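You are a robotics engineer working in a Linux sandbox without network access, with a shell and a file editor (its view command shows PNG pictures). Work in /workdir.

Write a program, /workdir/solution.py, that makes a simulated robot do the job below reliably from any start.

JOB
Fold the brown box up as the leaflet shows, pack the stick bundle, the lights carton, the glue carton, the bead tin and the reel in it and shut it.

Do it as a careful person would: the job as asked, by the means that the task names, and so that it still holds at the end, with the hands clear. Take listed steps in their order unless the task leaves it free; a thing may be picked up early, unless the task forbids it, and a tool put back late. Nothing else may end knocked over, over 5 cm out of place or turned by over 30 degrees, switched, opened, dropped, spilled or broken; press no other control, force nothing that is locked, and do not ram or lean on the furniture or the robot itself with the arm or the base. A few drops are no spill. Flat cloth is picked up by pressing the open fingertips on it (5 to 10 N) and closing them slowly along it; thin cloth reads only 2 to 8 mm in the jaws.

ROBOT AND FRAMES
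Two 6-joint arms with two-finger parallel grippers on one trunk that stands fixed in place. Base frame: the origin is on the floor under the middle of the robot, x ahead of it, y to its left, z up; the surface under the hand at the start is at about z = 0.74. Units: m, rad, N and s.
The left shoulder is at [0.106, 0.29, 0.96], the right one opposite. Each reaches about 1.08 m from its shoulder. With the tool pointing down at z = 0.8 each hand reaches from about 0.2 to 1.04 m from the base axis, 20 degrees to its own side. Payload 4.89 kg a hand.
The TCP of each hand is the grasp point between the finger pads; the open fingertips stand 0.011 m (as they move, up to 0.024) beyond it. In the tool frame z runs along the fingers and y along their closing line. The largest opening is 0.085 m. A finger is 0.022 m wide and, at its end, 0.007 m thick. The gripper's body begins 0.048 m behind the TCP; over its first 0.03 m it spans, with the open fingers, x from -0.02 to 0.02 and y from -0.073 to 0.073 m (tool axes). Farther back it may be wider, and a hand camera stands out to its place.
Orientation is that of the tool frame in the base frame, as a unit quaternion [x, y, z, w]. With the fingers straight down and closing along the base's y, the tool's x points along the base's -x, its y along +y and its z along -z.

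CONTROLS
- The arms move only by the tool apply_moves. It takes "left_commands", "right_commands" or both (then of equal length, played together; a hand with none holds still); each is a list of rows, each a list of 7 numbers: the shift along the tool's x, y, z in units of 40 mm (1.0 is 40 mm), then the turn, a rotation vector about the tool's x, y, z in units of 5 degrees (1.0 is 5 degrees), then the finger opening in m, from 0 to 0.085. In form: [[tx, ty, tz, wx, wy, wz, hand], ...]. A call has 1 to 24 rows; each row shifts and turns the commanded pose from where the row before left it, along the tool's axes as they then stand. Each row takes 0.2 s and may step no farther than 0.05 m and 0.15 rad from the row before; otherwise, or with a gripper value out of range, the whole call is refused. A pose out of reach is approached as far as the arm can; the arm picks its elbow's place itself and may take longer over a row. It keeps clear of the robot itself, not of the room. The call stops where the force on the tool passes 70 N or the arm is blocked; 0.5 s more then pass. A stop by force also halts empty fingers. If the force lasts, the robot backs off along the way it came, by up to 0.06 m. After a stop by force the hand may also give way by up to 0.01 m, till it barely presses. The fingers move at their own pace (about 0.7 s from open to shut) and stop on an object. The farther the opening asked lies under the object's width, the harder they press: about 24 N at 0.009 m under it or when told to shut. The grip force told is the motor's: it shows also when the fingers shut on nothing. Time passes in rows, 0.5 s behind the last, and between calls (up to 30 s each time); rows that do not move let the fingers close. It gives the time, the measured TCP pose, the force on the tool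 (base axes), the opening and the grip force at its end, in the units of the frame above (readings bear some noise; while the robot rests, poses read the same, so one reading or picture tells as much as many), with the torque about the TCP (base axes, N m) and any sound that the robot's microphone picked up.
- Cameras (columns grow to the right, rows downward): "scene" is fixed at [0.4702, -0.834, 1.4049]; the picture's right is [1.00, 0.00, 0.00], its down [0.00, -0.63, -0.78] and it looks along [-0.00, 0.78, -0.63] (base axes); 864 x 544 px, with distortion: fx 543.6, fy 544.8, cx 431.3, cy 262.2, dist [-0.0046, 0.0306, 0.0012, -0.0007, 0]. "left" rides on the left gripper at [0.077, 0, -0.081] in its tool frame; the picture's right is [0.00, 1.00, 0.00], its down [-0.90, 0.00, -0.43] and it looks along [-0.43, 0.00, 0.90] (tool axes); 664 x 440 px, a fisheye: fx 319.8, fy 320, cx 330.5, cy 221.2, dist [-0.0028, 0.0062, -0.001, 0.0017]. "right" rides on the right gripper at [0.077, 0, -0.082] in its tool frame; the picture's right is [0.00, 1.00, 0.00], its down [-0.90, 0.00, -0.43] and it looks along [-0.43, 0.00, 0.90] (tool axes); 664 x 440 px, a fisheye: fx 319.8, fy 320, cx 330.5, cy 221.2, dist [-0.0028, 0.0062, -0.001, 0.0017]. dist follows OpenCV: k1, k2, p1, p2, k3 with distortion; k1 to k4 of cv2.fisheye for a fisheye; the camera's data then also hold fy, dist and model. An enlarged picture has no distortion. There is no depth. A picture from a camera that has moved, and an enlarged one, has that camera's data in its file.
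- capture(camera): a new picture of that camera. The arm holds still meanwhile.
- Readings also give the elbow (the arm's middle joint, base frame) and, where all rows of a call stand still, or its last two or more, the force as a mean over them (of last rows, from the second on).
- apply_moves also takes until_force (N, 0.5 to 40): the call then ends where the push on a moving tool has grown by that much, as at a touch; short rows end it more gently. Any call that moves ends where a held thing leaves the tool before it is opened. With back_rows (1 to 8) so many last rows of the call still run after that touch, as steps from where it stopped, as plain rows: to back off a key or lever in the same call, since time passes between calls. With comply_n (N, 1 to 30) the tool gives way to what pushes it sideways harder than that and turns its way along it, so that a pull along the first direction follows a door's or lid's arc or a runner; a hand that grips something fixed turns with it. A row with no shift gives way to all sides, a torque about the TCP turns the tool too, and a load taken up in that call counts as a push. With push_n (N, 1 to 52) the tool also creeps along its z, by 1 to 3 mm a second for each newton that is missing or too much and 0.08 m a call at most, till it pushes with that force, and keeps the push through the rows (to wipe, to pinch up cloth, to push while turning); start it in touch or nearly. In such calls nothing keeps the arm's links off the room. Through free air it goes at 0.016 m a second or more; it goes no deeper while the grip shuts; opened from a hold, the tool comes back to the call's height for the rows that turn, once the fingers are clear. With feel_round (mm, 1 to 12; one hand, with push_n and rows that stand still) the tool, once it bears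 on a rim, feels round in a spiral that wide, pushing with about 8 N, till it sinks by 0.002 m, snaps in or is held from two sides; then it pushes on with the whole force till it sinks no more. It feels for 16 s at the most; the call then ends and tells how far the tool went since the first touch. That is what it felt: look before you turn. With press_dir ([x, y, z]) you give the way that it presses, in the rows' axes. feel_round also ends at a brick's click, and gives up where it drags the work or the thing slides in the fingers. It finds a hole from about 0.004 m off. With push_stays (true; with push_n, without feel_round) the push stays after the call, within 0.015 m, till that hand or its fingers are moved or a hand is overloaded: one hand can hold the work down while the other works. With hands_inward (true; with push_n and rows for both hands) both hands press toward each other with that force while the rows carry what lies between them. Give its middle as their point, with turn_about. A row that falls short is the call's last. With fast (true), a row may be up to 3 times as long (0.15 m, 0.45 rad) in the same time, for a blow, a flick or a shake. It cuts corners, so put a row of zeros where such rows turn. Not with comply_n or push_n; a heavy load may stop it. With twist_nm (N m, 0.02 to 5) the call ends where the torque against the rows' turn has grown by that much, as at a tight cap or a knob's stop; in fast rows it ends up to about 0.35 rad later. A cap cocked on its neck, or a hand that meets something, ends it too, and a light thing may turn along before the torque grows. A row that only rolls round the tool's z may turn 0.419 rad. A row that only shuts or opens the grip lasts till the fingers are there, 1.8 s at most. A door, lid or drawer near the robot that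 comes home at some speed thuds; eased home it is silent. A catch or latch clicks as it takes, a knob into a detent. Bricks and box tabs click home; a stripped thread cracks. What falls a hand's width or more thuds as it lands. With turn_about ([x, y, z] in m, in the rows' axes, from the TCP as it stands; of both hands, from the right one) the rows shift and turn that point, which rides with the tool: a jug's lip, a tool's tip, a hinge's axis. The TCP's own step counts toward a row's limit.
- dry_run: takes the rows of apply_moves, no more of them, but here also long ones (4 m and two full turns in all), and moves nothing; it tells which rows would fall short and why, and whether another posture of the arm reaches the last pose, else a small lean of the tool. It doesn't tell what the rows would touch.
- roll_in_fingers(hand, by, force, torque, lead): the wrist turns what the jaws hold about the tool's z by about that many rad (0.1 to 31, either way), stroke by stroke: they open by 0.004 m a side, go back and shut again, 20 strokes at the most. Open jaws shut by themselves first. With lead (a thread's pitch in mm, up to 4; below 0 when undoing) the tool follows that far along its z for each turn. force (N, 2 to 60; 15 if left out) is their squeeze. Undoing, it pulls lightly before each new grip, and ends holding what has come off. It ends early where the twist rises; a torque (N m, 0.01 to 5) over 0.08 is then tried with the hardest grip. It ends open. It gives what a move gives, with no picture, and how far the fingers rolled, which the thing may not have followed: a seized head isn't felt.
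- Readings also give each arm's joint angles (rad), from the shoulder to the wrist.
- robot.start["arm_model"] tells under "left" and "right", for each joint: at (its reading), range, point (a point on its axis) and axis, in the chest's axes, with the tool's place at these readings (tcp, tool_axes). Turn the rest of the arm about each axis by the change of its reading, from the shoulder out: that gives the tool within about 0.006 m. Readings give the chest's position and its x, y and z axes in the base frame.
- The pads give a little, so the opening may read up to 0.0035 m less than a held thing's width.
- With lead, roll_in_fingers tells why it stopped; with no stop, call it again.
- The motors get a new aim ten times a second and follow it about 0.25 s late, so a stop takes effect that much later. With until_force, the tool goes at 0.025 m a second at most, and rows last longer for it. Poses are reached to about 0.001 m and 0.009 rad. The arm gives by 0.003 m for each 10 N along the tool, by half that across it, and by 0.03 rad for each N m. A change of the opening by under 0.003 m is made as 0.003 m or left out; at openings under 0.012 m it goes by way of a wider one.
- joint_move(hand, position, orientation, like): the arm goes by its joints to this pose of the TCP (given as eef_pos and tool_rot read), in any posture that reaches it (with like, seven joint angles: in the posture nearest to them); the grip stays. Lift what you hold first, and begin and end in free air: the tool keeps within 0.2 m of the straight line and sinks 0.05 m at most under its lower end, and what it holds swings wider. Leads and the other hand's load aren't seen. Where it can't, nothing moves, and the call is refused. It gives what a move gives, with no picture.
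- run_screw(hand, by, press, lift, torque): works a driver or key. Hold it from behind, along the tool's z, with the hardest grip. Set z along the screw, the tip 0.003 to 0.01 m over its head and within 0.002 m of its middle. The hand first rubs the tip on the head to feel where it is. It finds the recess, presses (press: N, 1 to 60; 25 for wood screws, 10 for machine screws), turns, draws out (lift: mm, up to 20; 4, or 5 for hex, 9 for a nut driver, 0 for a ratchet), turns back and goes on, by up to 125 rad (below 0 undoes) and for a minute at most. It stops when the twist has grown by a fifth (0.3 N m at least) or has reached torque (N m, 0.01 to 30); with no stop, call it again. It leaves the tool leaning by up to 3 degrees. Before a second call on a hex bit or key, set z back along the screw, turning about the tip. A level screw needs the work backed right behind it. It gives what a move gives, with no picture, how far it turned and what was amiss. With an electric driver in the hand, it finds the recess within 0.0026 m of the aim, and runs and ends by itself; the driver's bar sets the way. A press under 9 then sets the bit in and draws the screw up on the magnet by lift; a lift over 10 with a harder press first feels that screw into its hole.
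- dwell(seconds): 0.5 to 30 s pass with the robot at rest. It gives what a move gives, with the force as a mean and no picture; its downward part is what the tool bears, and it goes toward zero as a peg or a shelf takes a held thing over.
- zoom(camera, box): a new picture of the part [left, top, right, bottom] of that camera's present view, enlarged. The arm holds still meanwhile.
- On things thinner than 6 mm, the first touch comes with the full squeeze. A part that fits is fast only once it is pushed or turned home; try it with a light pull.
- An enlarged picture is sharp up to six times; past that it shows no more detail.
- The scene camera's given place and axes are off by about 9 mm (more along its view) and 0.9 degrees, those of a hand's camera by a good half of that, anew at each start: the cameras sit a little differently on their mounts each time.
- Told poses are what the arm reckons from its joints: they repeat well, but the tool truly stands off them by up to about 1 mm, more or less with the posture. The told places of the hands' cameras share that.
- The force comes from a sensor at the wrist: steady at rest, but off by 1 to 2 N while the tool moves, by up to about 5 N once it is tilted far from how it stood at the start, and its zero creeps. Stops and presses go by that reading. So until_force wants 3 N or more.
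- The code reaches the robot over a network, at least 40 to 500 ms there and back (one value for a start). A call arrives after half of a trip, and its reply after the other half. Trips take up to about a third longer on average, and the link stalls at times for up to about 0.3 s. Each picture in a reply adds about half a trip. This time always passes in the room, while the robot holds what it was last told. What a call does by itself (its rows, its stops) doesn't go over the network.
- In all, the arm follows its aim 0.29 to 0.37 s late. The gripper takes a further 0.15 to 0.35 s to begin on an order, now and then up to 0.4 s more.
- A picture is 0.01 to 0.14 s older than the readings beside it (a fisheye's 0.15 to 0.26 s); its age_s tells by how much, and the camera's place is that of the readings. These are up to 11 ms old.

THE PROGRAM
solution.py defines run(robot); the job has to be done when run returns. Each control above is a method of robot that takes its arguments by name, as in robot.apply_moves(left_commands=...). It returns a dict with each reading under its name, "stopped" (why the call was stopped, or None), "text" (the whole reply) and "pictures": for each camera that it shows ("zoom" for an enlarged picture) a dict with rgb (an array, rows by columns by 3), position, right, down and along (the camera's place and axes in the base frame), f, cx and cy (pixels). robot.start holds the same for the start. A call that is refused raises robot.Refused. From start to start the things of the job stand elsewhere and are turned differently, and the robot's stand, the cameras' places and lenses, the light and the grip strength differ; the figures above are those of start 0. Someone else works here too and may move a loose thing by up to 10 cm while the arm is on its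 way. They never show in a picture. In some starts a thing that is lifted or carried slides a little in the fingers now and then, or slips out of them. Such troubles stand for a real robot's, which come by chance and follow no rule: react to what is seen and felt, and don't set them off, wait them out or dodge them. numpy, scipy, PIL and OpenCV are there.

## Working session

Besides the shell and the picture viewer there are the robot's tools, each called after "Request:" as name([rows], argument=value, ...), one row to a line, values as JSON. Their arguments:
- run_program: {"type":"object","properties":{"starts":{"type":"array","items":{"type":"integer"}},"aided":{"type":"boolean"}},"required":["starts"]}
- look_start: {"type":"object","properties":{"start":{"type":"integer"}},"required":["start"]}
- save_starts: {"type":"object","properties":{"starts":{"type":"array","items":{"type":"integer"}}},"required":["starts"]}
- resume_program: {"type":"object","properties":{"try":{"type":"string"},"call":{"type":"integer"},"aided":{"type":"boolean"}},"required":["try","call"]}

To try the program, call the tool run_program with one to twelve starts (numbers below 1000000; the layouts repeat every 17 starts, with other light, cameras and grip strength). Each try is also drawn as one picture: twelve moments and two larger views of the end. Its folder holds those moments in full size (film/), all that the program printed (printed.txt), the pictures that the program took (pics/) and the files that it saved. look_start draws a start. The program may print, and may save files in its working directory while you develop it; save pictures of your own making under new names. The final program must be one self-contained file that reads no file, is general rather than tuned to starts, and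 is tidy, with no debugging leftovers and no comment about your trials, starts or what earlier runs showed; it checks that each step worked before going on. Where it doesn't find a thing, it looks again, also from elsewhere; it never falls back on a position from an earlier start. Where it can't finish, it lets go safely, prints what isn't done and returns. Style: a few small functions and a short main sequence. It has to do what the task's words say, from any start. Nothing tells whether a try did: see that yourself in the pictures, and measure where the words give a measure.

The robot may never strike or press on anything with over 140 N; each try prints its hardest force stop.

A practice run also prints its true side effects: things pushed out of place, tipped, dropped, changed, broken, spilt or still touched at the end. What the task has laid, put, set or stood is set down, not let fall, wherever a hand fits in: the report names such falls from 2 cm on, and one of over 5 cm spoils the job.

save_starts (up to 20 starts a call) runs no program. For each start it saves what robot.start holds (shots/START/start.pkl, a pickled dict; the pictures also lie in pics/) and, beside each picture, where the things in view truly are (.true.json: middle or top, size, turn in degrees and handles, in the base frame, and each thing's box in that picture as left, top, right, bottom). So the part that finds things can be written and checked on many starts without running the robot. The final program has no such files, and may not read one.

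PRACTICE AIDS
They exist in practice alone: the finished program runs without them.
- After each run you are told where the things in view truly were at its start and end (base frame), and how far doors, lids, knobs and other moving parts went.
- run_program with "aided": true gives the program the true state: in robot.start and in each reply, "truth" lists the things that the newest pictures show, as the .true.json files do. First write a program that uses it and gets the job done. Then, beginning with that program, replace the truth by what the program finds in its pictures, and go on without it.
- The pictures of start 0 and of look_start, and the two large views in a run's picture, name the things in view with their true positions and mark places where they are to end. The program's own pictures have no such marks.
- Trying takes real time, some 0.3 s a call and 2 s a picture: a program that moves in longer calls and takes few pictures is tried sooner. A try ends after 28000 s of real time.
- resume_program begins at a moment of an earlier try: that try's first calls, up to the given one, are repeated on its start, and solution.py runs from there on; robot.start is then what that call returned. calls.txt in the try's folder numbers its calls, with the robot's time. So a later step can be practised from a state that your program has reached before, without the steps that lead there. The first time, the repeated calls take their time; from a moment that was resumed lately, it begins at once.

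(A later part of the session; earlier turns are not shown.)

```bash
cd /workdir && ls -la . src dev && cat src/10_motion.py src/40_fold.py dev/devlib.py dev/main.py dev/build.sh
```

```text
.:
total 52
drwxr-xr-x  9 agent agent  4096 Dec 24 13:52 .
drwxr-xr-x 22 root  root   4096 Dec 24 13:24 ..
drwxr-xr-x  2 agent agent  4096 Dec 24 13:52 __pycache__
drwxr-xr-x  2 agent agent  4096 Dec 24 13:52 dev
drwxr-xr-x  2 agent agent  4096 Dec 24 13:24 pics
drwxr-xr-x 14 agent agent  4096 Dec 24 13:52 runs
drwxr-xr-x 19 agent agent  4096 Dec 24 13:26 shots
-rw-r--r--  1 agent agent 11706 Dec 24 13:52 solution.py
drwxr-xr-x  2 agent agent  4096 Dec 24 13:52 src
drwxr-xr-x  3 agent agent  4096 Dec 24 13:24 start0

dev:
total 4684
drwxr-xr-x 2 agent agent    4096 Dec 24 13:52 .
drwxr-xr-x 9 agent agent    4096 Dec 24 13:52 ..
-rwxr-xr-x 1 agent agent     124 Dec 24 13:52 build.sh
-rw-r--r-- 1 agent agent     989 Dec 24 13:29 cam.py
-rw-r--r-- 1 agent agent    1528 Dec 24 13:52 devlib.py
-rw-r--r-- 1 agent agent    1633 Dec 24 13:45 e1.py
-rwxr-xr-x 1 agent agent     238 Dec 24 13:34 last.sh
-rw-r--r-- 1 agent agent    4232 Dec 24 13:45 lib0.py
-rw-r--r-- 1 agent agent 2154621 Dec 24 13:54 m.png
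-rw-r--r-- 1 agent agent 2590828 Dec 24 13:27 m2.png
-rw-r--r-- 1 agent agent     781 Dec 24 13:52 main.py
-rw-r--r-- 1 agent agent     605 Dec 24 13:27 mont.py

src:
total 24
drwxr-xr-x 2 agent agent 4096 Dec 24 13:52 .
drwxr-xr-x 9 agent agent 4096 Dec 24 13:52 ..
-rw-r--r-- 1 agent agent 4889 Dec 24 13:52 10_motion.py
-rw-r--r-- 1 agent agent 4508 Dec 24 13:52 40_fold.py
import cv2
import numpy as np
from scipy.optimize import least_squares
from scipy.spatial.transform import Rotation

HANDS = ("left", "right")
DOWN = np.diag([-1.0, 1.0, -1.0])


class Failed(Exception):
    """A step that could not be done."""


# ---------------------------------------------------------------- poses (mm, degrees)

def sin(degrees):
    return np.sin(np.radians(degrees))


def cos(degrees):
    return np.cos(np.radians(degrees))


def rot(axis, degrees):
    return Rotation.from_euler(axis, degrees, degrees=True).as_matrix()


def pose(position=(0, 0, 0), rotation=np.eye(3)):
    matrix = np.eye(4)
    matrix[:3, :3], matrix[:3, 3] = rotation, position
    return matrix


def carry(frame, points):
    return np.asarray(points, float) @ frame[:3, :3].T + frame[:3, 3]


def tip_length(opening):
    """How far the fingertips stand beyond the TCP."""
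    return np.sqrt(57.15 ** 2 - (opening / 2 - 5.6) ** 2) - 32.65


def tips(frame, point, rotation, opening, at=(0, 0, 0)):
    """Waypoint that puts `at` (tool axes, from midway between the fingertips) on a point of a frame."""
    tcp = np.asarray(point, float) - rotation @ (np.asarray(at, float) + [0, 0, tip_length(opening)])
    return frame @ pose(tcp, rotation), opening


def shifted(waypoint, by):
    return pose(by) @ waypoint[0], waypoint[1]


# ---------------------------------------------------------------- the arms

class Arms:
    """Turns lists of waypoints (TCP pose, opening) into rows and keeps the commanded poses."""

    def __init__(self, robot):
        self.robot = robot
        self.reading = robot.start
        self.aim = {h: (self.tcp(h), min(85.0, self.opening(h))) for h in HANDS}

    def tcp(self, hand):
        rotation = Rotation.from_quat(self.reading[hand + "_tool_rot"]).as_matrix()
        return pose(1000 * np.array(self.reading[hand + "_eef_pos"]), rotation)

    def opening(self, hand):
        return 1000 * self.reading[hand + "_width"]

    def force(self, hand):
        return np.array(self.reading[hand + "_force"])

    def wait(self, seconds):
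        self.reading = self.robot.dwell(seconds=seconds)

    def go(self, step=40.0, touch=None, **paths):
        """Move through the waypoints, `step` mm a row. With `touch` (N), tell whether a touch ended it."""
        rows = self._spread({h: p if isinstance(p, list) else [p] for h, p in paths.items()}, step)
        options = {"until_force": touch} if touch else {}
        while rows:
            commands = {h + "_commands": self._commands(h, [r[h] for r in rows[:24]]) for h in rows[0]}
            self.reading = self.robot.apply_moves(**commands, **options)
            why = self.reading["stopped"]
            self.aim.update(rows[:24][-1])
            if not why:
                rows = rows[24:]
                continue
            log("STOP", why[:150])
            idle = dict(self.aim)
            self.aim = {h: (self.tcp(h), self.aim[h][1]) for h in HANDS}
            if touch and "as much as was asked" in why:
                return True
            if "left the tool" not in why:
                raise Failed("a move was stopped: " + why)
            rows = [{**idle, **r} for r in rows[int(why.split("row ")[1].split()[0]) - 1:]]
        return False

    def _spread(self, paths, step):
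        rows, now = [], {h: self.aim[h] for h in paths}
        for k in range(max(map(len, paths.values()))):
            goal = {h: p[min(k, len(p) - 1)] for h, p in paths.items()}
            shift = {h: goal[h][0][:3, 3] - now[h][0][:3, 3] for h in paths}
            turn = {h: Rotation.from_matrix(now[h][0][:3, :3].T @ goal[h][0][:3, :3]) for h in paths}
            count = 1 + int(max(max(np.linalg.norm(shift[h]) / step, turn[h].magnitude() / 0.14) for h in paths))
            for part in np.arange(1, count + 1) / count:
                rows.append({h: (pose(now[h][0][:3, 3] + part * shift[h],
                                      now[h][0][:3, :3] @ (turn[h] ** part).as_matrix()),
                                 now[h][1] + part * (goal[h][1] - now[h][1])) for h in paths})
            now = goal
        return rows

    def _commands(self, hand, waypoints):
        commands, before = [], self.aim[hand][0]
        for matrix, opening in waypoints:
            change, before = np.linalg.inv(before) @ matrix, matrix
            turn = Rotation.from_matrix(change[:3, :3]).as_rotvec(degrees=True)
            commands.append([*map(float, change[:3, 3] / 40), *map(float, turn / 5),
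                             float(np.clip(opening, 0, 85)) / 1000])
        return commands

    def over(self, hand, waypoint, height=900.0):
        """Path that rises to a height, crosses over and comes down on a waypoint."""
        def raised(w):
            return shifted(w, (0, 0, max(0.0, height - w[0][2, 3])))
        return [raised(self.aim[hand]), raised(waypoint), waypoint]


# ---------------------------------------------------------------- folding

CARD = 3.0
SIDE_X, WALL_Y, EAR_Y = 81.3, 86.7, 83.2


def hold(arms, box, hand, x, y, opening=40.0, camera_up=True):
    """Press the base on the table, with the hand leaning away to its own side."""
    side = 1 if hand == "left" else -1
    rotation = rot("x", -35 * side) @ rot("z", 90 * side * (1 if camera_up else -1)) @ DOWN
    arms.go(**{hand: arms.over(hand, tips(box, (x, y, 22), rotation, opening))})
    arms.go(step=5, **{hand: tips(box, (x, y, -2.5), rotation, opening)})


def withdraw(arms, hand, height=940.0):
    waypoint = arms.aim[hand]
    arms.go(step=20, **{hand: shifted(waypoint, (0, 0, max(0.0, height - waypoint[0][2, 3])))})


class Scoop:
    """Gets two fingers under a panel that lies flat, and swings it about its crease.

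    The frame lies on the table under the crease, its x pointing from the free edge to the crease."""

    def __init__(self, arms, hand, frame, reach, opening, flip=False):
        self.arms, self.hand, self.frame, self.reach, self.opening = arms, hand, frame, reach, opening
        self.span = opening + 13
        self.sign = -1 if flip else 1

    def at(self, x, z, yaw=0.0, roll=0.0, lean=0.0, finger=0.0, depth=0.0, y=0.0):
        rotation = rot("z", -yaw) @ rot("x", roll) @ rot("y", -lean) @ rot("z", 90 - 90 * self.sign) @ DOWN
        point = (-11 * self.sign, finger * self.span / 2 * self.sign, -depth)
        return tips(self.frame, (x, y + (finger - 1) * self.span / 2, z), rotation, self.opening, point)

    def on_arc(self, angle, radius=None, **how):
        radius = radius or self.reach
        return self.at(-radius * cos(angle) - 1.5 * sin(angle), 1.5 + radius * sin(angle) - 1.5 * cos(angle), **how)

    def go(self, path, step=6.0):
        self.arms.go(step=step, **{self.hand: path})

    def push(self):
        return -(self.frame[:3, 0] @ self.arms.force(self.hand))

    def get_under(self):
        """One finger drags the edge up by friction while the other stays low and swings in under it."""
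        first = {"yaw": 4.0, "finger": 1}
        self.go(self.arms.over(self.hand, self.at(-self.reach - 7, 10, **first)), 40)
        self.go(self.at(-self.reach - 6, -0.8, **first), 4)
        idle, x = self.push(), -self.reach + 1.5
        for _ in range(6):
            self.go(self.at(x, -0.8, **first), 3)
            show(self.arms, self.frame, "edge", [self.hand])
            missing = 6.5 - (self.push() - idle)
            if missing < 1:
                break
            x += min(missing / 3, 1.5)
        roll = np.degrees(np.arcsin(7 / self.span))
        self.go([self.at(x, -0.8 + 7 * k / 3, roll=roll * k / 3, **first) for k in (1, 2, 3)]
                + [self.at(x - 2, 7.5, yaw=-6, roll=roll, lean=6, finger=1)])
        show(self.arms, self.frame, "under", [self.hand])
        self.frame = self.frame @ pose((x + self.reach - 2.5, 0, 0))
        low = {"finger": -1, "yaw": -10, "depth": 6}
        self.go([self.on_arc(np.degrees(height / self.reach), roll=r, lean=lean, **low)
                 for height, r, lean in ((10, roll, 12), (16, roll, 22), (24, 0, 25))])
        show(self.arms, self.frame, "lifted", [self.hand])


def fold_side(arms, box, side):
    hold(arms, box, "left", -45 * side, 15, opening=0, camera_up=False)
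    frame = box @ pose((side * SIDE_X, 15, 0), rot("z", 90 + 90 * side))
    scoop = Scoop(arms, "right", frame, 51.5, 30, flip=side > 0)
    scoop.get_under()
    scoop.go([scoop.on_arc(40, lean=25, depth=7), scoop.on_arc(55, lean=20, depth=10), scoop.on_arc(70, lean=18, depth=12)])
    show(arms, box, "70")
    scoop.go([scoop.on_arc(a, 40, lean=15) for a in (85, 100, 115, 128, 138, 146)], 8)
    show(arms, box, "top")
    peek(arms, ["right"], "held")
    arms.wait(12)
    scoop.go([scoop.on_arc(a, 40, lean=15) for a in (125, 105, 85, 65)], 10)
    withdraw(arms, "right")
    peek(arms, ["right"], "released")
    withdraw(arms, "left")


def fold_ear(arms, box, hand, side, end):
    def at(angle, z=27.0):
        inward, along = 32 * sin(angle) - 14 * cos(angle), 32 * cos(angle) + 14 * sin(angle)
        return tips(box, (side * (SIDE_X + 5 - inward), end * (EAR_Y + along), z), DOWN, 0)
    arms.go(**{hand: arms.over(hand, at(-25), 850)})
    arms.go(step=8, **{hand: [at(a) for a in range(-10, 141, 15)]})
    show(arms, box, "ear")
    peek(arms, [hand], "held")
    arms.wait(10)
    arms.go(step=12, **{hand: [at(a) for a in (120, 100, 80, 60)] + [at(60, 90)]})

import pickle
np.set_printoptions(suppress=True,precision=2,linewidth=200)
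LOG=open('log.txt','w')
def log(*a): print(*a,file=LOG,flush=True)
def truth(r): return {t['name']:t for t in r.get('truth') or []}
PIV={'brown box left side':(81.3,0),'brown box right side':(-81.3,0),'brown box front wall':(0,86.7),'brown box back wall':(0,-86.7)}
def true_frame(T):
    b=T['brown box']; P=[(0,0)]; Q=[b['centre'][:2]]
    for k,p in PIV.items():
        if k in T: P.append(p); Q.append(T[k]['pivot'][:2])
    P=np.array(P,float); Q=np.array(Q)*1000
    def res(x): return np.r_[(P@rot('z',x[2])[:2,:2].T+x[:2]-Q).ravel(),x[2]-(b['yaw']-180)]
    x=least_squares(res,[*Q[0],b['yaw']-180]).x
    return pose([x[0],x[1],740],rot('z',x[2]))
NSHOT=[0]
def peek(A,cams=('scene',),tag=''):
    T={}
    for c in cams:
        r=A.robot.capture(camera=c); T.update(truth(r))
    b=T.get('brown box')
    log('LOOK',tag,b and (b['centre'],b['yaw'],b['tilt']),{k[10:]:v['now'] for k,v in T.items() if 'now' in v and abs(v['now'])>0.7})
    return T
def show(A,B,tag,hands=HANDS):
    r=A.reading; s=f"{tag} t={r['time_s']}"
    for h in hands:
        m=np.linalg.inv(B)@A.tcp(h); c=np.linalg.inv(B)@A.aim[h][0]; w=A.opening(h)
        s+=f" | {h[0]} tip={np.round((m[:3,3]+m[:3,2]*tip_length(w)),1)} err={np.round((m[:3,3]-c[:3,3]),1)} F={np.round(B[:3,:3].T@A.force(h),1)} w={w:.1f}"
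    snd=[l[:150] for l in r['text'].split('\n') if not l.startswith(('time_s','left_','right_','chest','left joints','right joints'))]
    log(s,snd or '')
def view(A,B,hand='right',x=-20,y=0,z=170,tag='view'):
    A.go(**{hand:A.over(hand,tips(B,(x,y,z),DOWN@rot('y',15),85))})
    T=peek(A,[hand],tag); return true_frame(T)
def park(A,B,hand):
    s=1 if hand=='left' else -1
    A.go(**{hand:A.over(hand,tips(B,(0,s*280,220),DOWN,A.aim[hand][1]))})
def run(robot):
    A=Arms(robot); B=true_frame(truth(robot.start))
    B=view(A,B); park(A,B,'right')
    for side in (-1,1):
        fold_side(A,B,side); park(A,B,'left'); B=view(A,B); park(A,B,'right')
    for hand,other,end in (('left','right',1),('right','left',-1)):
        hold(A,B,other,0,-end*50)
        for side in (-1,1): fold_ear(A,B,hand,side,end)
        withdraw(A,hand); withdraw(A,other); park(A,B,'left'); B=view(A,B); park(A,B,'right')
    peek(A)
    A.wait(0.5)
#!/bin/bash
cd /workdir; cat src/[0-8]*.py dev/devlib.py ${1:-dev/main.py} > solution.py; python3 -m py_compile solution.py
```

```bash
cd /workdir && cat dev/lib0.py dev/e1.py dev/cam.py dev/last.sh dev/mont.py; ls runs
```

```text
import numpy as np, pickle, cv2
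from scipy.spatial.transform import Rotation as Rot
np.set_printoptions(suppress=True,precision=4,linewidth=200)
HANDS=('left','right')
def pose(p,R):
    T=np.eye(4); T[:3,:3]=R; T[:3,3]=p; return T
def rot(axis,deg):
    axis=np.eye(3)['xyz'.index(axis)] if isinstance(axis,str) else np.array(axis,float)/np.linalg.norm(axis)
    return Rot.from_rotvec(axis*np.radians(deg)).as_matrix()
DOWN=np.diag([-1.,1,-1])
class Arms:
    def __init__(s,robot):
        s.r=robot; s.last=robot.start; s.cmd={}; s.w={}
        for h in HANDS: s.cmd[h]=s.meas(h); s.w[h]=min(0.085,s.last[h+'_width'])
    def meas(s,h): return pose(s.last[h+'_eef_pos'],Rot.from_quat(s.last[h+'_tool_rot']).as_matrix())
    def rows(s,A,B,n,w0,w1):
        out=[]; rv=Rot.from_matrix(A[:3,:3].T@B[:3,:3]).as_rotvec(); R=A[:3,:3]
        for k in range(n):
            out.append([*(R.T@(B[:3,3]-A[:3,3])/n/0.04),*(np.degrees(rv)/n/5),w1]); R=R@Rot.from_rotvec(rv/n).as_matrix()
        return out
    def go(s,step=0.045,turn=0.14,**k):
        opt={a:k.pop(a) for a in list(k) if a not in HANDS}
        P={h:(v if isinstance(v,list) else [v]) for h,v in k.items()}
        path={h:[] for h in P}; cur={h:(s.cmd[h],s.w[h]) for h in P}
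        for i in range(max(len(v) for v in P.values())):
            n=1; tg={}
            for h,v in P.items():
                t=v[min(i,len(v)-1)]; t=t if isinstance(t,tuple) else (t,cur[h][1]); tg[h]=t
                A=cur[h][0]
                n=max(n,int(np.ceil(np.linalg.norm(t[0][:3,3]-A[:3,3])/step)),int(np.ceil(Rot.from_matrix(A[:3,:3].T@t[0][:3,:3]).magnitude()/turn)))
            for h,t in tg.items():
                A=cur[h][0]; rv=Rot.from_matrix(A[:3,:3].T@t[0][:3,:3]).as_rotvec()
                path[h]+=[(pose(A[:3,3]+(t[0][:3,3]-A[:3,3])*u,A[:3,:3]@Rot.from_rotvec(rv*u).as_matrix()),t[1]) for u in np.arange(1,n+1)/n]; cur[h]=t
        while len(next(iter(path.values()))):
            rows={}
            for h,v in path.items():
                A=s.cmd[h]; rows[h+'_commands']=[]
                for T,w in v[:24]:
                    D=np.linalg.inv(A)@T; A=T
                    rows[h+'_commands'].append([float(x) for x in (*(D[:3,3]/0.04),*(np.degrees(Rot.from_matrix(D[:3,:3]).as_rotvec())/5),w)])
            s.last=s.r.apply_moves(**rows,**opt); why=s.last['stopped']; n=24
            for h,v in path.items(): s.cmd[h],s.w[h]=v[:24][-1]
            if why:
                log('STOP',why[:160]); held={h:s.cmd[h] for h in HANDS if h not in path}
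                for h in HANDS: s.cmd[h]=s.meas(h)
                if 'left the tool' not in why: break
                n=int(why.split('row ')[1].split()[0])-1
                for h,T in held.items(): path[h]=[(T,s.w[h])]*len(next(iter(path.values())))
            path={h:v[n:] for h,v in path.items()}
        return s.last
def truth(r): return {t['name']:t for t in r.get('truth') or []}
def boxframe(r):
    b=truth(r)['brown box']; return pose([*b['centre'][:2],0.74],rot('z',b['yaw']-180))
LOG=open('log.txt','w') if __name__!='lib0' else None
def log(*a): print(*a,file=LOG,flush=True)
def tiplen(w): return 0.0245-(0.05715-np.sqrt(0.05715**2-(w/2-0.0056)**2))
def unit(v): v=np.array(v,float); return v/np.linalg.norm(v)
def hand(p,R,w=0.0,at=(0,0,0)):
    """TCP pose (box frame) putting tool point `at` (from the middle between the tips) on p. mm in."""
    return pose(np.array(p)/1000-R@(np.array(at)/1000+[0,0,tiplen(w)]),R)
KNOWN={}
def look(robot,cams=('scene',),tag=''):
    T={}
    for c in cams: T.update(truth(robot.capture(camera=c)))
    KNOWN.update(T)
    b=T.get('brown box')
    log('LOOK',tag,b and (b['centre'],b['yaw'],b['tilt']),{k[10:]:v['now'] for k,v in T.items() if 'now' in v and abs(v['now'])>0.5})
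    return T
def show(A,B,tag,hands=HANDS):
    r=A.last; s=f"{tag} t={r['time_s']}"
    for h in hands:
        m=np.linalg.inv(B)@A.meas(h); c=np.linalg.inv(B)@A.cmd[h]; w=r[h+'_width']
        s+=f" | {h[0]} tip={np.round((m[:3,3]+m[:3,2]*tiplen(w))*1000,1)} err={np.round((m[:3,3]-c[:3,3])*1000,1)} F={np.round(B[:3,:3].T@r[h+'_force'],1)} w={w*1000:.1f}"
    snd=[l for l in r['text'].split('\n') if ':' not in l or 'sound' in l or 'hear' in l]
    log(s,snd or '')
def run(robot):
    A=Arms(robot); B=boxframe(robot.start)
    RL=rot('x',-35)@rot('z',-90)@DOWN; R0=DOWN
    w=0.03; cA=(-11,21.5,0); cB=(-11,-21.5,0)
    def R(psi,phi,tau): return rot('z',-psi)@rot('x',phi)@rot('y',-tau)@R0
    R1=R(3,0,0)
    A.go(left=[(B@hand([60,10,200],RL),0.0),B@hand([60,10,15],RL)],right=[(B@hand([-140,10,200],R1,w,cA),w),B@hand([-140,10,10],R1,w,cA)])
    A.go(left=B@hand([60,10,-4],RL),right=B@hand([-138,10,-0.7],R1,w,cA),step=0.004)
    x=-129.5
    A.go(right=B@hand([x,10,-0.7],R1,w,cA),step=0.003); show(A,B,'edge',['right'])
    A.go(right=[B@hand([x,10,-0.7+43*np.sin(np.radians(p))],R(3,p,0),w,cA) for p in (3,6,9)]+[B@hand([x-2,10,7],R(-5,9,5),w,cA)]); show(A,B,'yaw',['right'])
    hx=-80.5
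    def arc(d,r=42,Rr=R(0,0,15),at=(-11,0,0),y=-10):
        a=np.radians(d); return B@hand([hx-r*np.cos(a)-1.5*np.sin(a),y,1.5+r*np.sin(a)-1.5*np.cos(a)],Rr,w,at)
    A.go(right=[arc(8,46,R(-10,9,15),cB,-32),arc(20,44,R(-10,9,20),cB,-32),arc(35,42,R(-10,0,20),cB,-32),arc(45)],step=0.006); show(A,B,'45',['right'])
    for top,hold in ((90,0),(130,0),(130,0),(130,0),(130,10),(130,30)):
        A.go(right=[arc(a) for a in np.linspace(60,top,6)],step=0.01); show(A,B,f'arc{top}',['right']); look(robot,('right',),'held')
        if hold: A.last=robot.dwell(seconds=hold); show(A,B,'dwell',['right'])
        if top==130 and hold==30:
            for a in (115,100,90,80):
                A.go(right=arc(a),step=0.01); show(A,B,f'back{a}',['right'])
        A.go(right=[arc(a) for a in np.linspace(min(top,80) if hold==30 else top,35,6)],step=0.01); look(robot,('right',),'released')
    look(robot)
import numpy as np, cv2, json
from PIL import Image
def load(path):
    p=json.load(open(path[:-4]+'.json')); p['rgb']=np.array(Image.open(path).convert('RGB')); return p
def project(p,P):
    d=np.asarray(P,float)-p['position']
    x,y,z=d@np.array(p['right']),d@np.array(p['down']),d@np.array(p['along'])
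    m=p.get('model')
    if m=='fisheye':
        r=np.hypot(x,y)+1e-12; t=np.arctan2(r,z); k=p['dist']
        s=t*(1+k[0]*t**2+k[1]*t**4+k[2]*t**6+k[3]*t**8)/r; u,v=x*s,y*s
    else:
        u,v=x/z,y/z
        if m=='radial':
            k1,k2,p1,p2,k3=p['dist']; r2=u*u+v*v; g=1+k1*r2+k2*r2**2+k3*r2**3
            u,v=u*g+2*p1*u*v+p2*(r2+2*u*u),v*g+p1*(r2+2*v*v)+2*p2*u*v
    return np.stack([p['cx']+p['f']*u,p['cy']+p.get('fy',p['f'])*v],-1)
def ortho(p,B,xs,ys,z):
    X,Y=np.meshgrid(xs,ys,indexing='ij')
    P=np.stack([X,Y,np.full_like(X,z)],-1)@B[:3,:3].T+B[:3,3]
    uv=project(p,P).astype(np.float32)
    return cv2.remap(p['rgb'],uv[...,0],uv[...,1],cv2.INTER_CUBIC)
#!/bin/bash
# usage: last.sh [npics] [cols] [width]
d=$(ls -d /workdir/runs/* | tail -1); cat $d/log.txt
[ -n "$1" ] && python3 /workdir/dev/mont.py /workdir/dev/m.png ${2:-3} ${3:-500} $(ls $d/pics/*.png | grep -v /000_ | tail -$1)
true
import sys, numpy as np
from PIL import Image, ImageDraw
def mont(files, out, cols=3, w=600):
    ims=[Image.open(f).convert('RGB') for f in files]
    ims=[i.resize((w,int(i.height*w/i.width)),Image.LANCZOS) for i in ims]
    h=max(i.height for i in ims)
    rows=(len(ims)+cols-1)//cols
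    M=Image.new('RGB',(cols*w,rows*h))
    d=ImageDraw.Draw(M)
    for k,i in enumerate(ims):
        M.paste(i,((k%cols)*w,(k//cols)*h)); d.text(((k%cols)*w+3,(k//cols)*h+3),files[k][-28:],fill=(255,0,0))
    M.save(out)
if __name__=='__main__':
    mont(sys.argv[4:],sys.argv[1],int(sys.argv[2]),int(sys.argv[3]))
002_start15
003_start10
004_start10
005_start10
006_start10
007_start10
008_start10
009_start10
010_start10
011_start10
012_start10
013_start10
```

```bash
cd /workdir && cat runs/013_start10/log.txt | cut -c1-260; echo; cat runs/012_start10/log.txt | cut -c1-220 | head -20; cat runs/013_start10/calls.txt | head -30 | cut -c1-150
```

```text
LOOK view ([0.464, -0.13, 0.741], 179.0, 0) {}
edge t=17.0 | r tip=[-63.4 -19.9   0. ] err=[-0.9  0.8  0.9] F=[-1.2  1.2  3.2] w=29.5 
edge t=18.0 | r tip=[-62.9 -20.1   0.1] err=[-1.9  0.5  0.9] F=[-3.9  0.7  3.3] w=29.9 
edge t=18.9 | r tip=[-62.5 -20.4  -0.1] err=[-2.5  0.2  0.7] F=[-6.9 -1.3  4.8] w=29.9 
under t=20.8 | r tip=[-61.8 -22.4   3.5] err=[-3.4 -0.3  0.7] F=[-8.6  0.3  5. ] w=29.9 
lifted t=22.8 | r tip=[-58.1 -22.7  13. ] err=[-0.4  0.4 -0.2] F=[0.8 0.  0.2] w=29.9 
70 t=25.3 | l tip=[45.9 14.9  8.6] err=[ 0.7  0.1 10.9] F=[-3.6  1.3 24.2] w=0.0 | r tip=[-106.3   -5.8   34.8] err=[-0.8  0.6  0.3] F=[0.6 0.1 0.1] w=29.9 
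top t=28.0 | l tip=[45.9 14.9  8.6] err=[ 0.7  0.1 10.9] F=[-3.6  0.9 23.7] w=0.0 | r tip=[-58.7  -5.6  22.1] err=[-0.7  0.9 -0.1] F=[0.4 0.2 0.5] w=29.5 
LOOK held ([0.465, -0.13, 0.741], 179.0, 0) {}
LOOK released ([0.465, -0.13, 0.741], 179.0, 0) {}
LOOK view ([0.465, -0.13, 0.741], 179.0, 0) {}
edge t=68.4 | r tip=[-63.7 -21.2  -0. ] err=[-1.1 -0.5  0.8] F=[-6.1 -1.6  3.8] w=30.2 
under t=70.1 | r tip=[-63.5 -22.8   3.8] err=[-2.5 -0.7  1. ] F=[-9.5  0.6  3.3] w=30.2 
lifted t=72.0 | r tip=[-56.6 -23.5  12.4] err=[ 1.1 -0.5 -0.8] F=[-0.8  0.9 -0.7] w=30.2 
70 t=74.6 | l tip=[-45.7  15.5   8.6] err=[-0.7  0.7 11. ] F=[-4.3  2.2 25.7] w=0.0 | r tip=[107.   36.7  33.6] err=[-1.1  0.1 -1. ] F=[ 0.5 -0.3 -0.8] w=30.2 
top t=77.3 | l tip=[-45.6  15.4   8.6] err=[-0.6  0.6 11. ] F=[-4.5  2.6 25.9] w=0.0 | r tip=[60. 37. 21.] err=[-0.6  0.4 -1.3] F=[ 0.  -0.1 -0.3] w=30.2 
LOOK held ([0.465, -0.13, 0.741], 179.0, 0) {}
LOOK released ([0.465, -0.13, 0.741], 179.0, 0) {}
LOOK view ([0.465, -0.13, 0.741], 179.0, 0) {}
ear t=120.0 | l tip=[-55.9  68.3  28.3] err=[-0.9  0.7  1.3] F=[ 0.8  0.2 -0.9] w=0.0 | r tip=[  0.5 -49.6   8.6] err=[ 0.7  0.3 10.5] F=[-2.5  5.8 37.5] w=42.8 
LOOK held ([0.465, -0.13, 0.741], 179.0, 0) {}
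ear t=141.7 | l tip=[53.7 68.8 28.5] err=[-1.3  1.2  1.5] F=[ 0.7  1.  -0.2] w=0.0 | r tip=[  0.7 -49.8   8.6] err=[ 0.8  0.1 10.5] F=[-2.1  4.9 37.7] w=42.8 
LOOK held ([0.466, -0.131, 0.741], 179.0, 0) {}
STOP stopped in row 4 (right hand): the held thing left the tool; the commanded pose is now the measured one
LOOK view ([0.466, -0.131, 0.741], 179.0, 0) {}
ear t=184.5 | l tip=[-0.1 50.6  8.5] err=[ 0.   0.5 10.6] F=[-3.9  1.5 25.6] w=42.5 | r tip=[-55.  -67.3  27.2] err=[-0.2  0.4  0.2] F=[ 0.2  0.  -0.4] w=0.0 
LOOK held ([0.466, -0.131, 0.741], 179.0, 0) {}
ear t=206.1 | l tip=[ 0.1 50.4  8.5] err=[ 0.1  0.4 10.6] F=[-3.8  0.8 25.5] w=42.1 | r tip=[ 54.8 -67.8  27.9] err=[-0.4 -0.   0.9] F=[ 0.2 -0.1  0. ] w=0.0 
LOOK held ([0.466, -0.131, 0.741], 179.0, 0) {}
STOP stopped in row 4 (left hand): the held thing left the tool; the commanded pose is now the measured one
LOOK view ([0.466, -0.131, 0.741], 179.0, 0) {}
LOOK  ([0.466, -0.131, 0.741], 179.0, 0) {}

edge t=7.2 | r tip=[-144.1  -10.7    0.4] err=[-2.3  0.3  1.1] F=[-8.3 -1.   1.5] w=29.9 
yaw t=8.9 | r tip=[-143.2  -12.     3.7] err=[-2.5 -0.1  1. ] F=[-7.3  1.7  2.4] w=29.9 
45 t=11.4 | r tip=[-124.8  -10.2   28.5] err=[-2.9 -0.2  1.2] F=[-7.9 -0.6  2.2] w=29.9 
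arc90 t=13.5 | r tip=[-93.5 -10.1  41.5] err=[-0.8 -0.1  0.8] F=[-3.9  0.3  1.9] w=29.9 
LOOK held ([0.468, -0.131, 0.741], -180.0, 0) {'right side': 85.1}
LOOK released ([0.468, -0.131, 0.741], -180.0, 0) {'right side': 41.6}
arc130 t=18.8 | r tip=[-65.3  -9.6  34. ] err=[-0.   0.4  2.2] F=[-1.9  1.4  3.4] w=30.2 
LOOK held ([0.468, -0.131, 0.741], -180.0, 0) {'right side': 124.7}
LOOK released ([0.468, -0.131, 0.741], -180.0, 0) {'right side': 63.5}
arc130 t=25.0 | r tip=[-65.3  -9.7  33.7] err=[-0.   0.3  1.9] F=[-1.5  1.3  3. ] w=30.2 
LOOK held ([0.468, -0.131, 0.741], -180.0, 0) {'right side': 124.8}
LOOK released ([0.467, -0.131, 0.741], -180.0, 0) {'right side': 67.0}
arc130 t=31.3 | r tip=[-65.4  -9.9  33.9] err=[-0.1  0.   2.1] F=[-1.9  1.8  2.4] w=30.2 
LOOK held ([0.467, -0.131, 0.741], -180.0, 0) {'right side': 125.1}
LOOK released ([0.467, -0.131, 0.741], -180.0, 0) {'right side': 69.3}
arc130 t=37.6 | r tip=[-65.   -9.9  34.3] err=[0.3 0.1 2.5] F=[-1.7  1.6  2.6] w=30.2 
LOOK held ([0.467, -0.131, 0.741], -180.0, 0) {'right side': 125.1}
dwell t=48.2 | r tip=[-65.1 -10.   34.3] err=[ 0.2 -0.   2.5] F=[-1.3  1.5  2.7] w=30.2 
LOOK released ([0.467, -0.131, 0.741], -180.0, 0) {'right side': 74.0}
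arc130 t=54.4 | r tip=[-65.1  -9.8  34.4] err=[0.2 0.2 2.6] F=[-2.5  1.   1.3] w=30.2 
1 1.9 s apply_moves
2 2.0 s capture
3 4.8 s apply_moves
4 9.2 s apply_moves
5 10.9 s apply_moves
6 14.4 s apply_moves
7 15.7 s apply_moves
8 17.0 s apply_moves
9 18.0 s apply_moves
10 18.9 s apply_moves
11 20.8 s apply_moves
12 22.8 s apply_moves
13 25.3 s apply_moves
14 28.0 s apply_moves
15 28.1 s capture
16 40.7 s dwell
17 43.0 s apply_moves
18 45.3 s apply_moves
19 45.4 s capture
20 48.2 s apply_moves
21 51.7 s apply_moves
22 53.6 s apply_moves
23 53.7 s capture
24 56.4 s apply_moves
25 60.4 s apply_moves
26 62.1 s apply_moves
27 65.8 s apply_moves
28 67.1 s apply_moves
29 68.4 s apply_moves
30 70.1 s apply_moves
```

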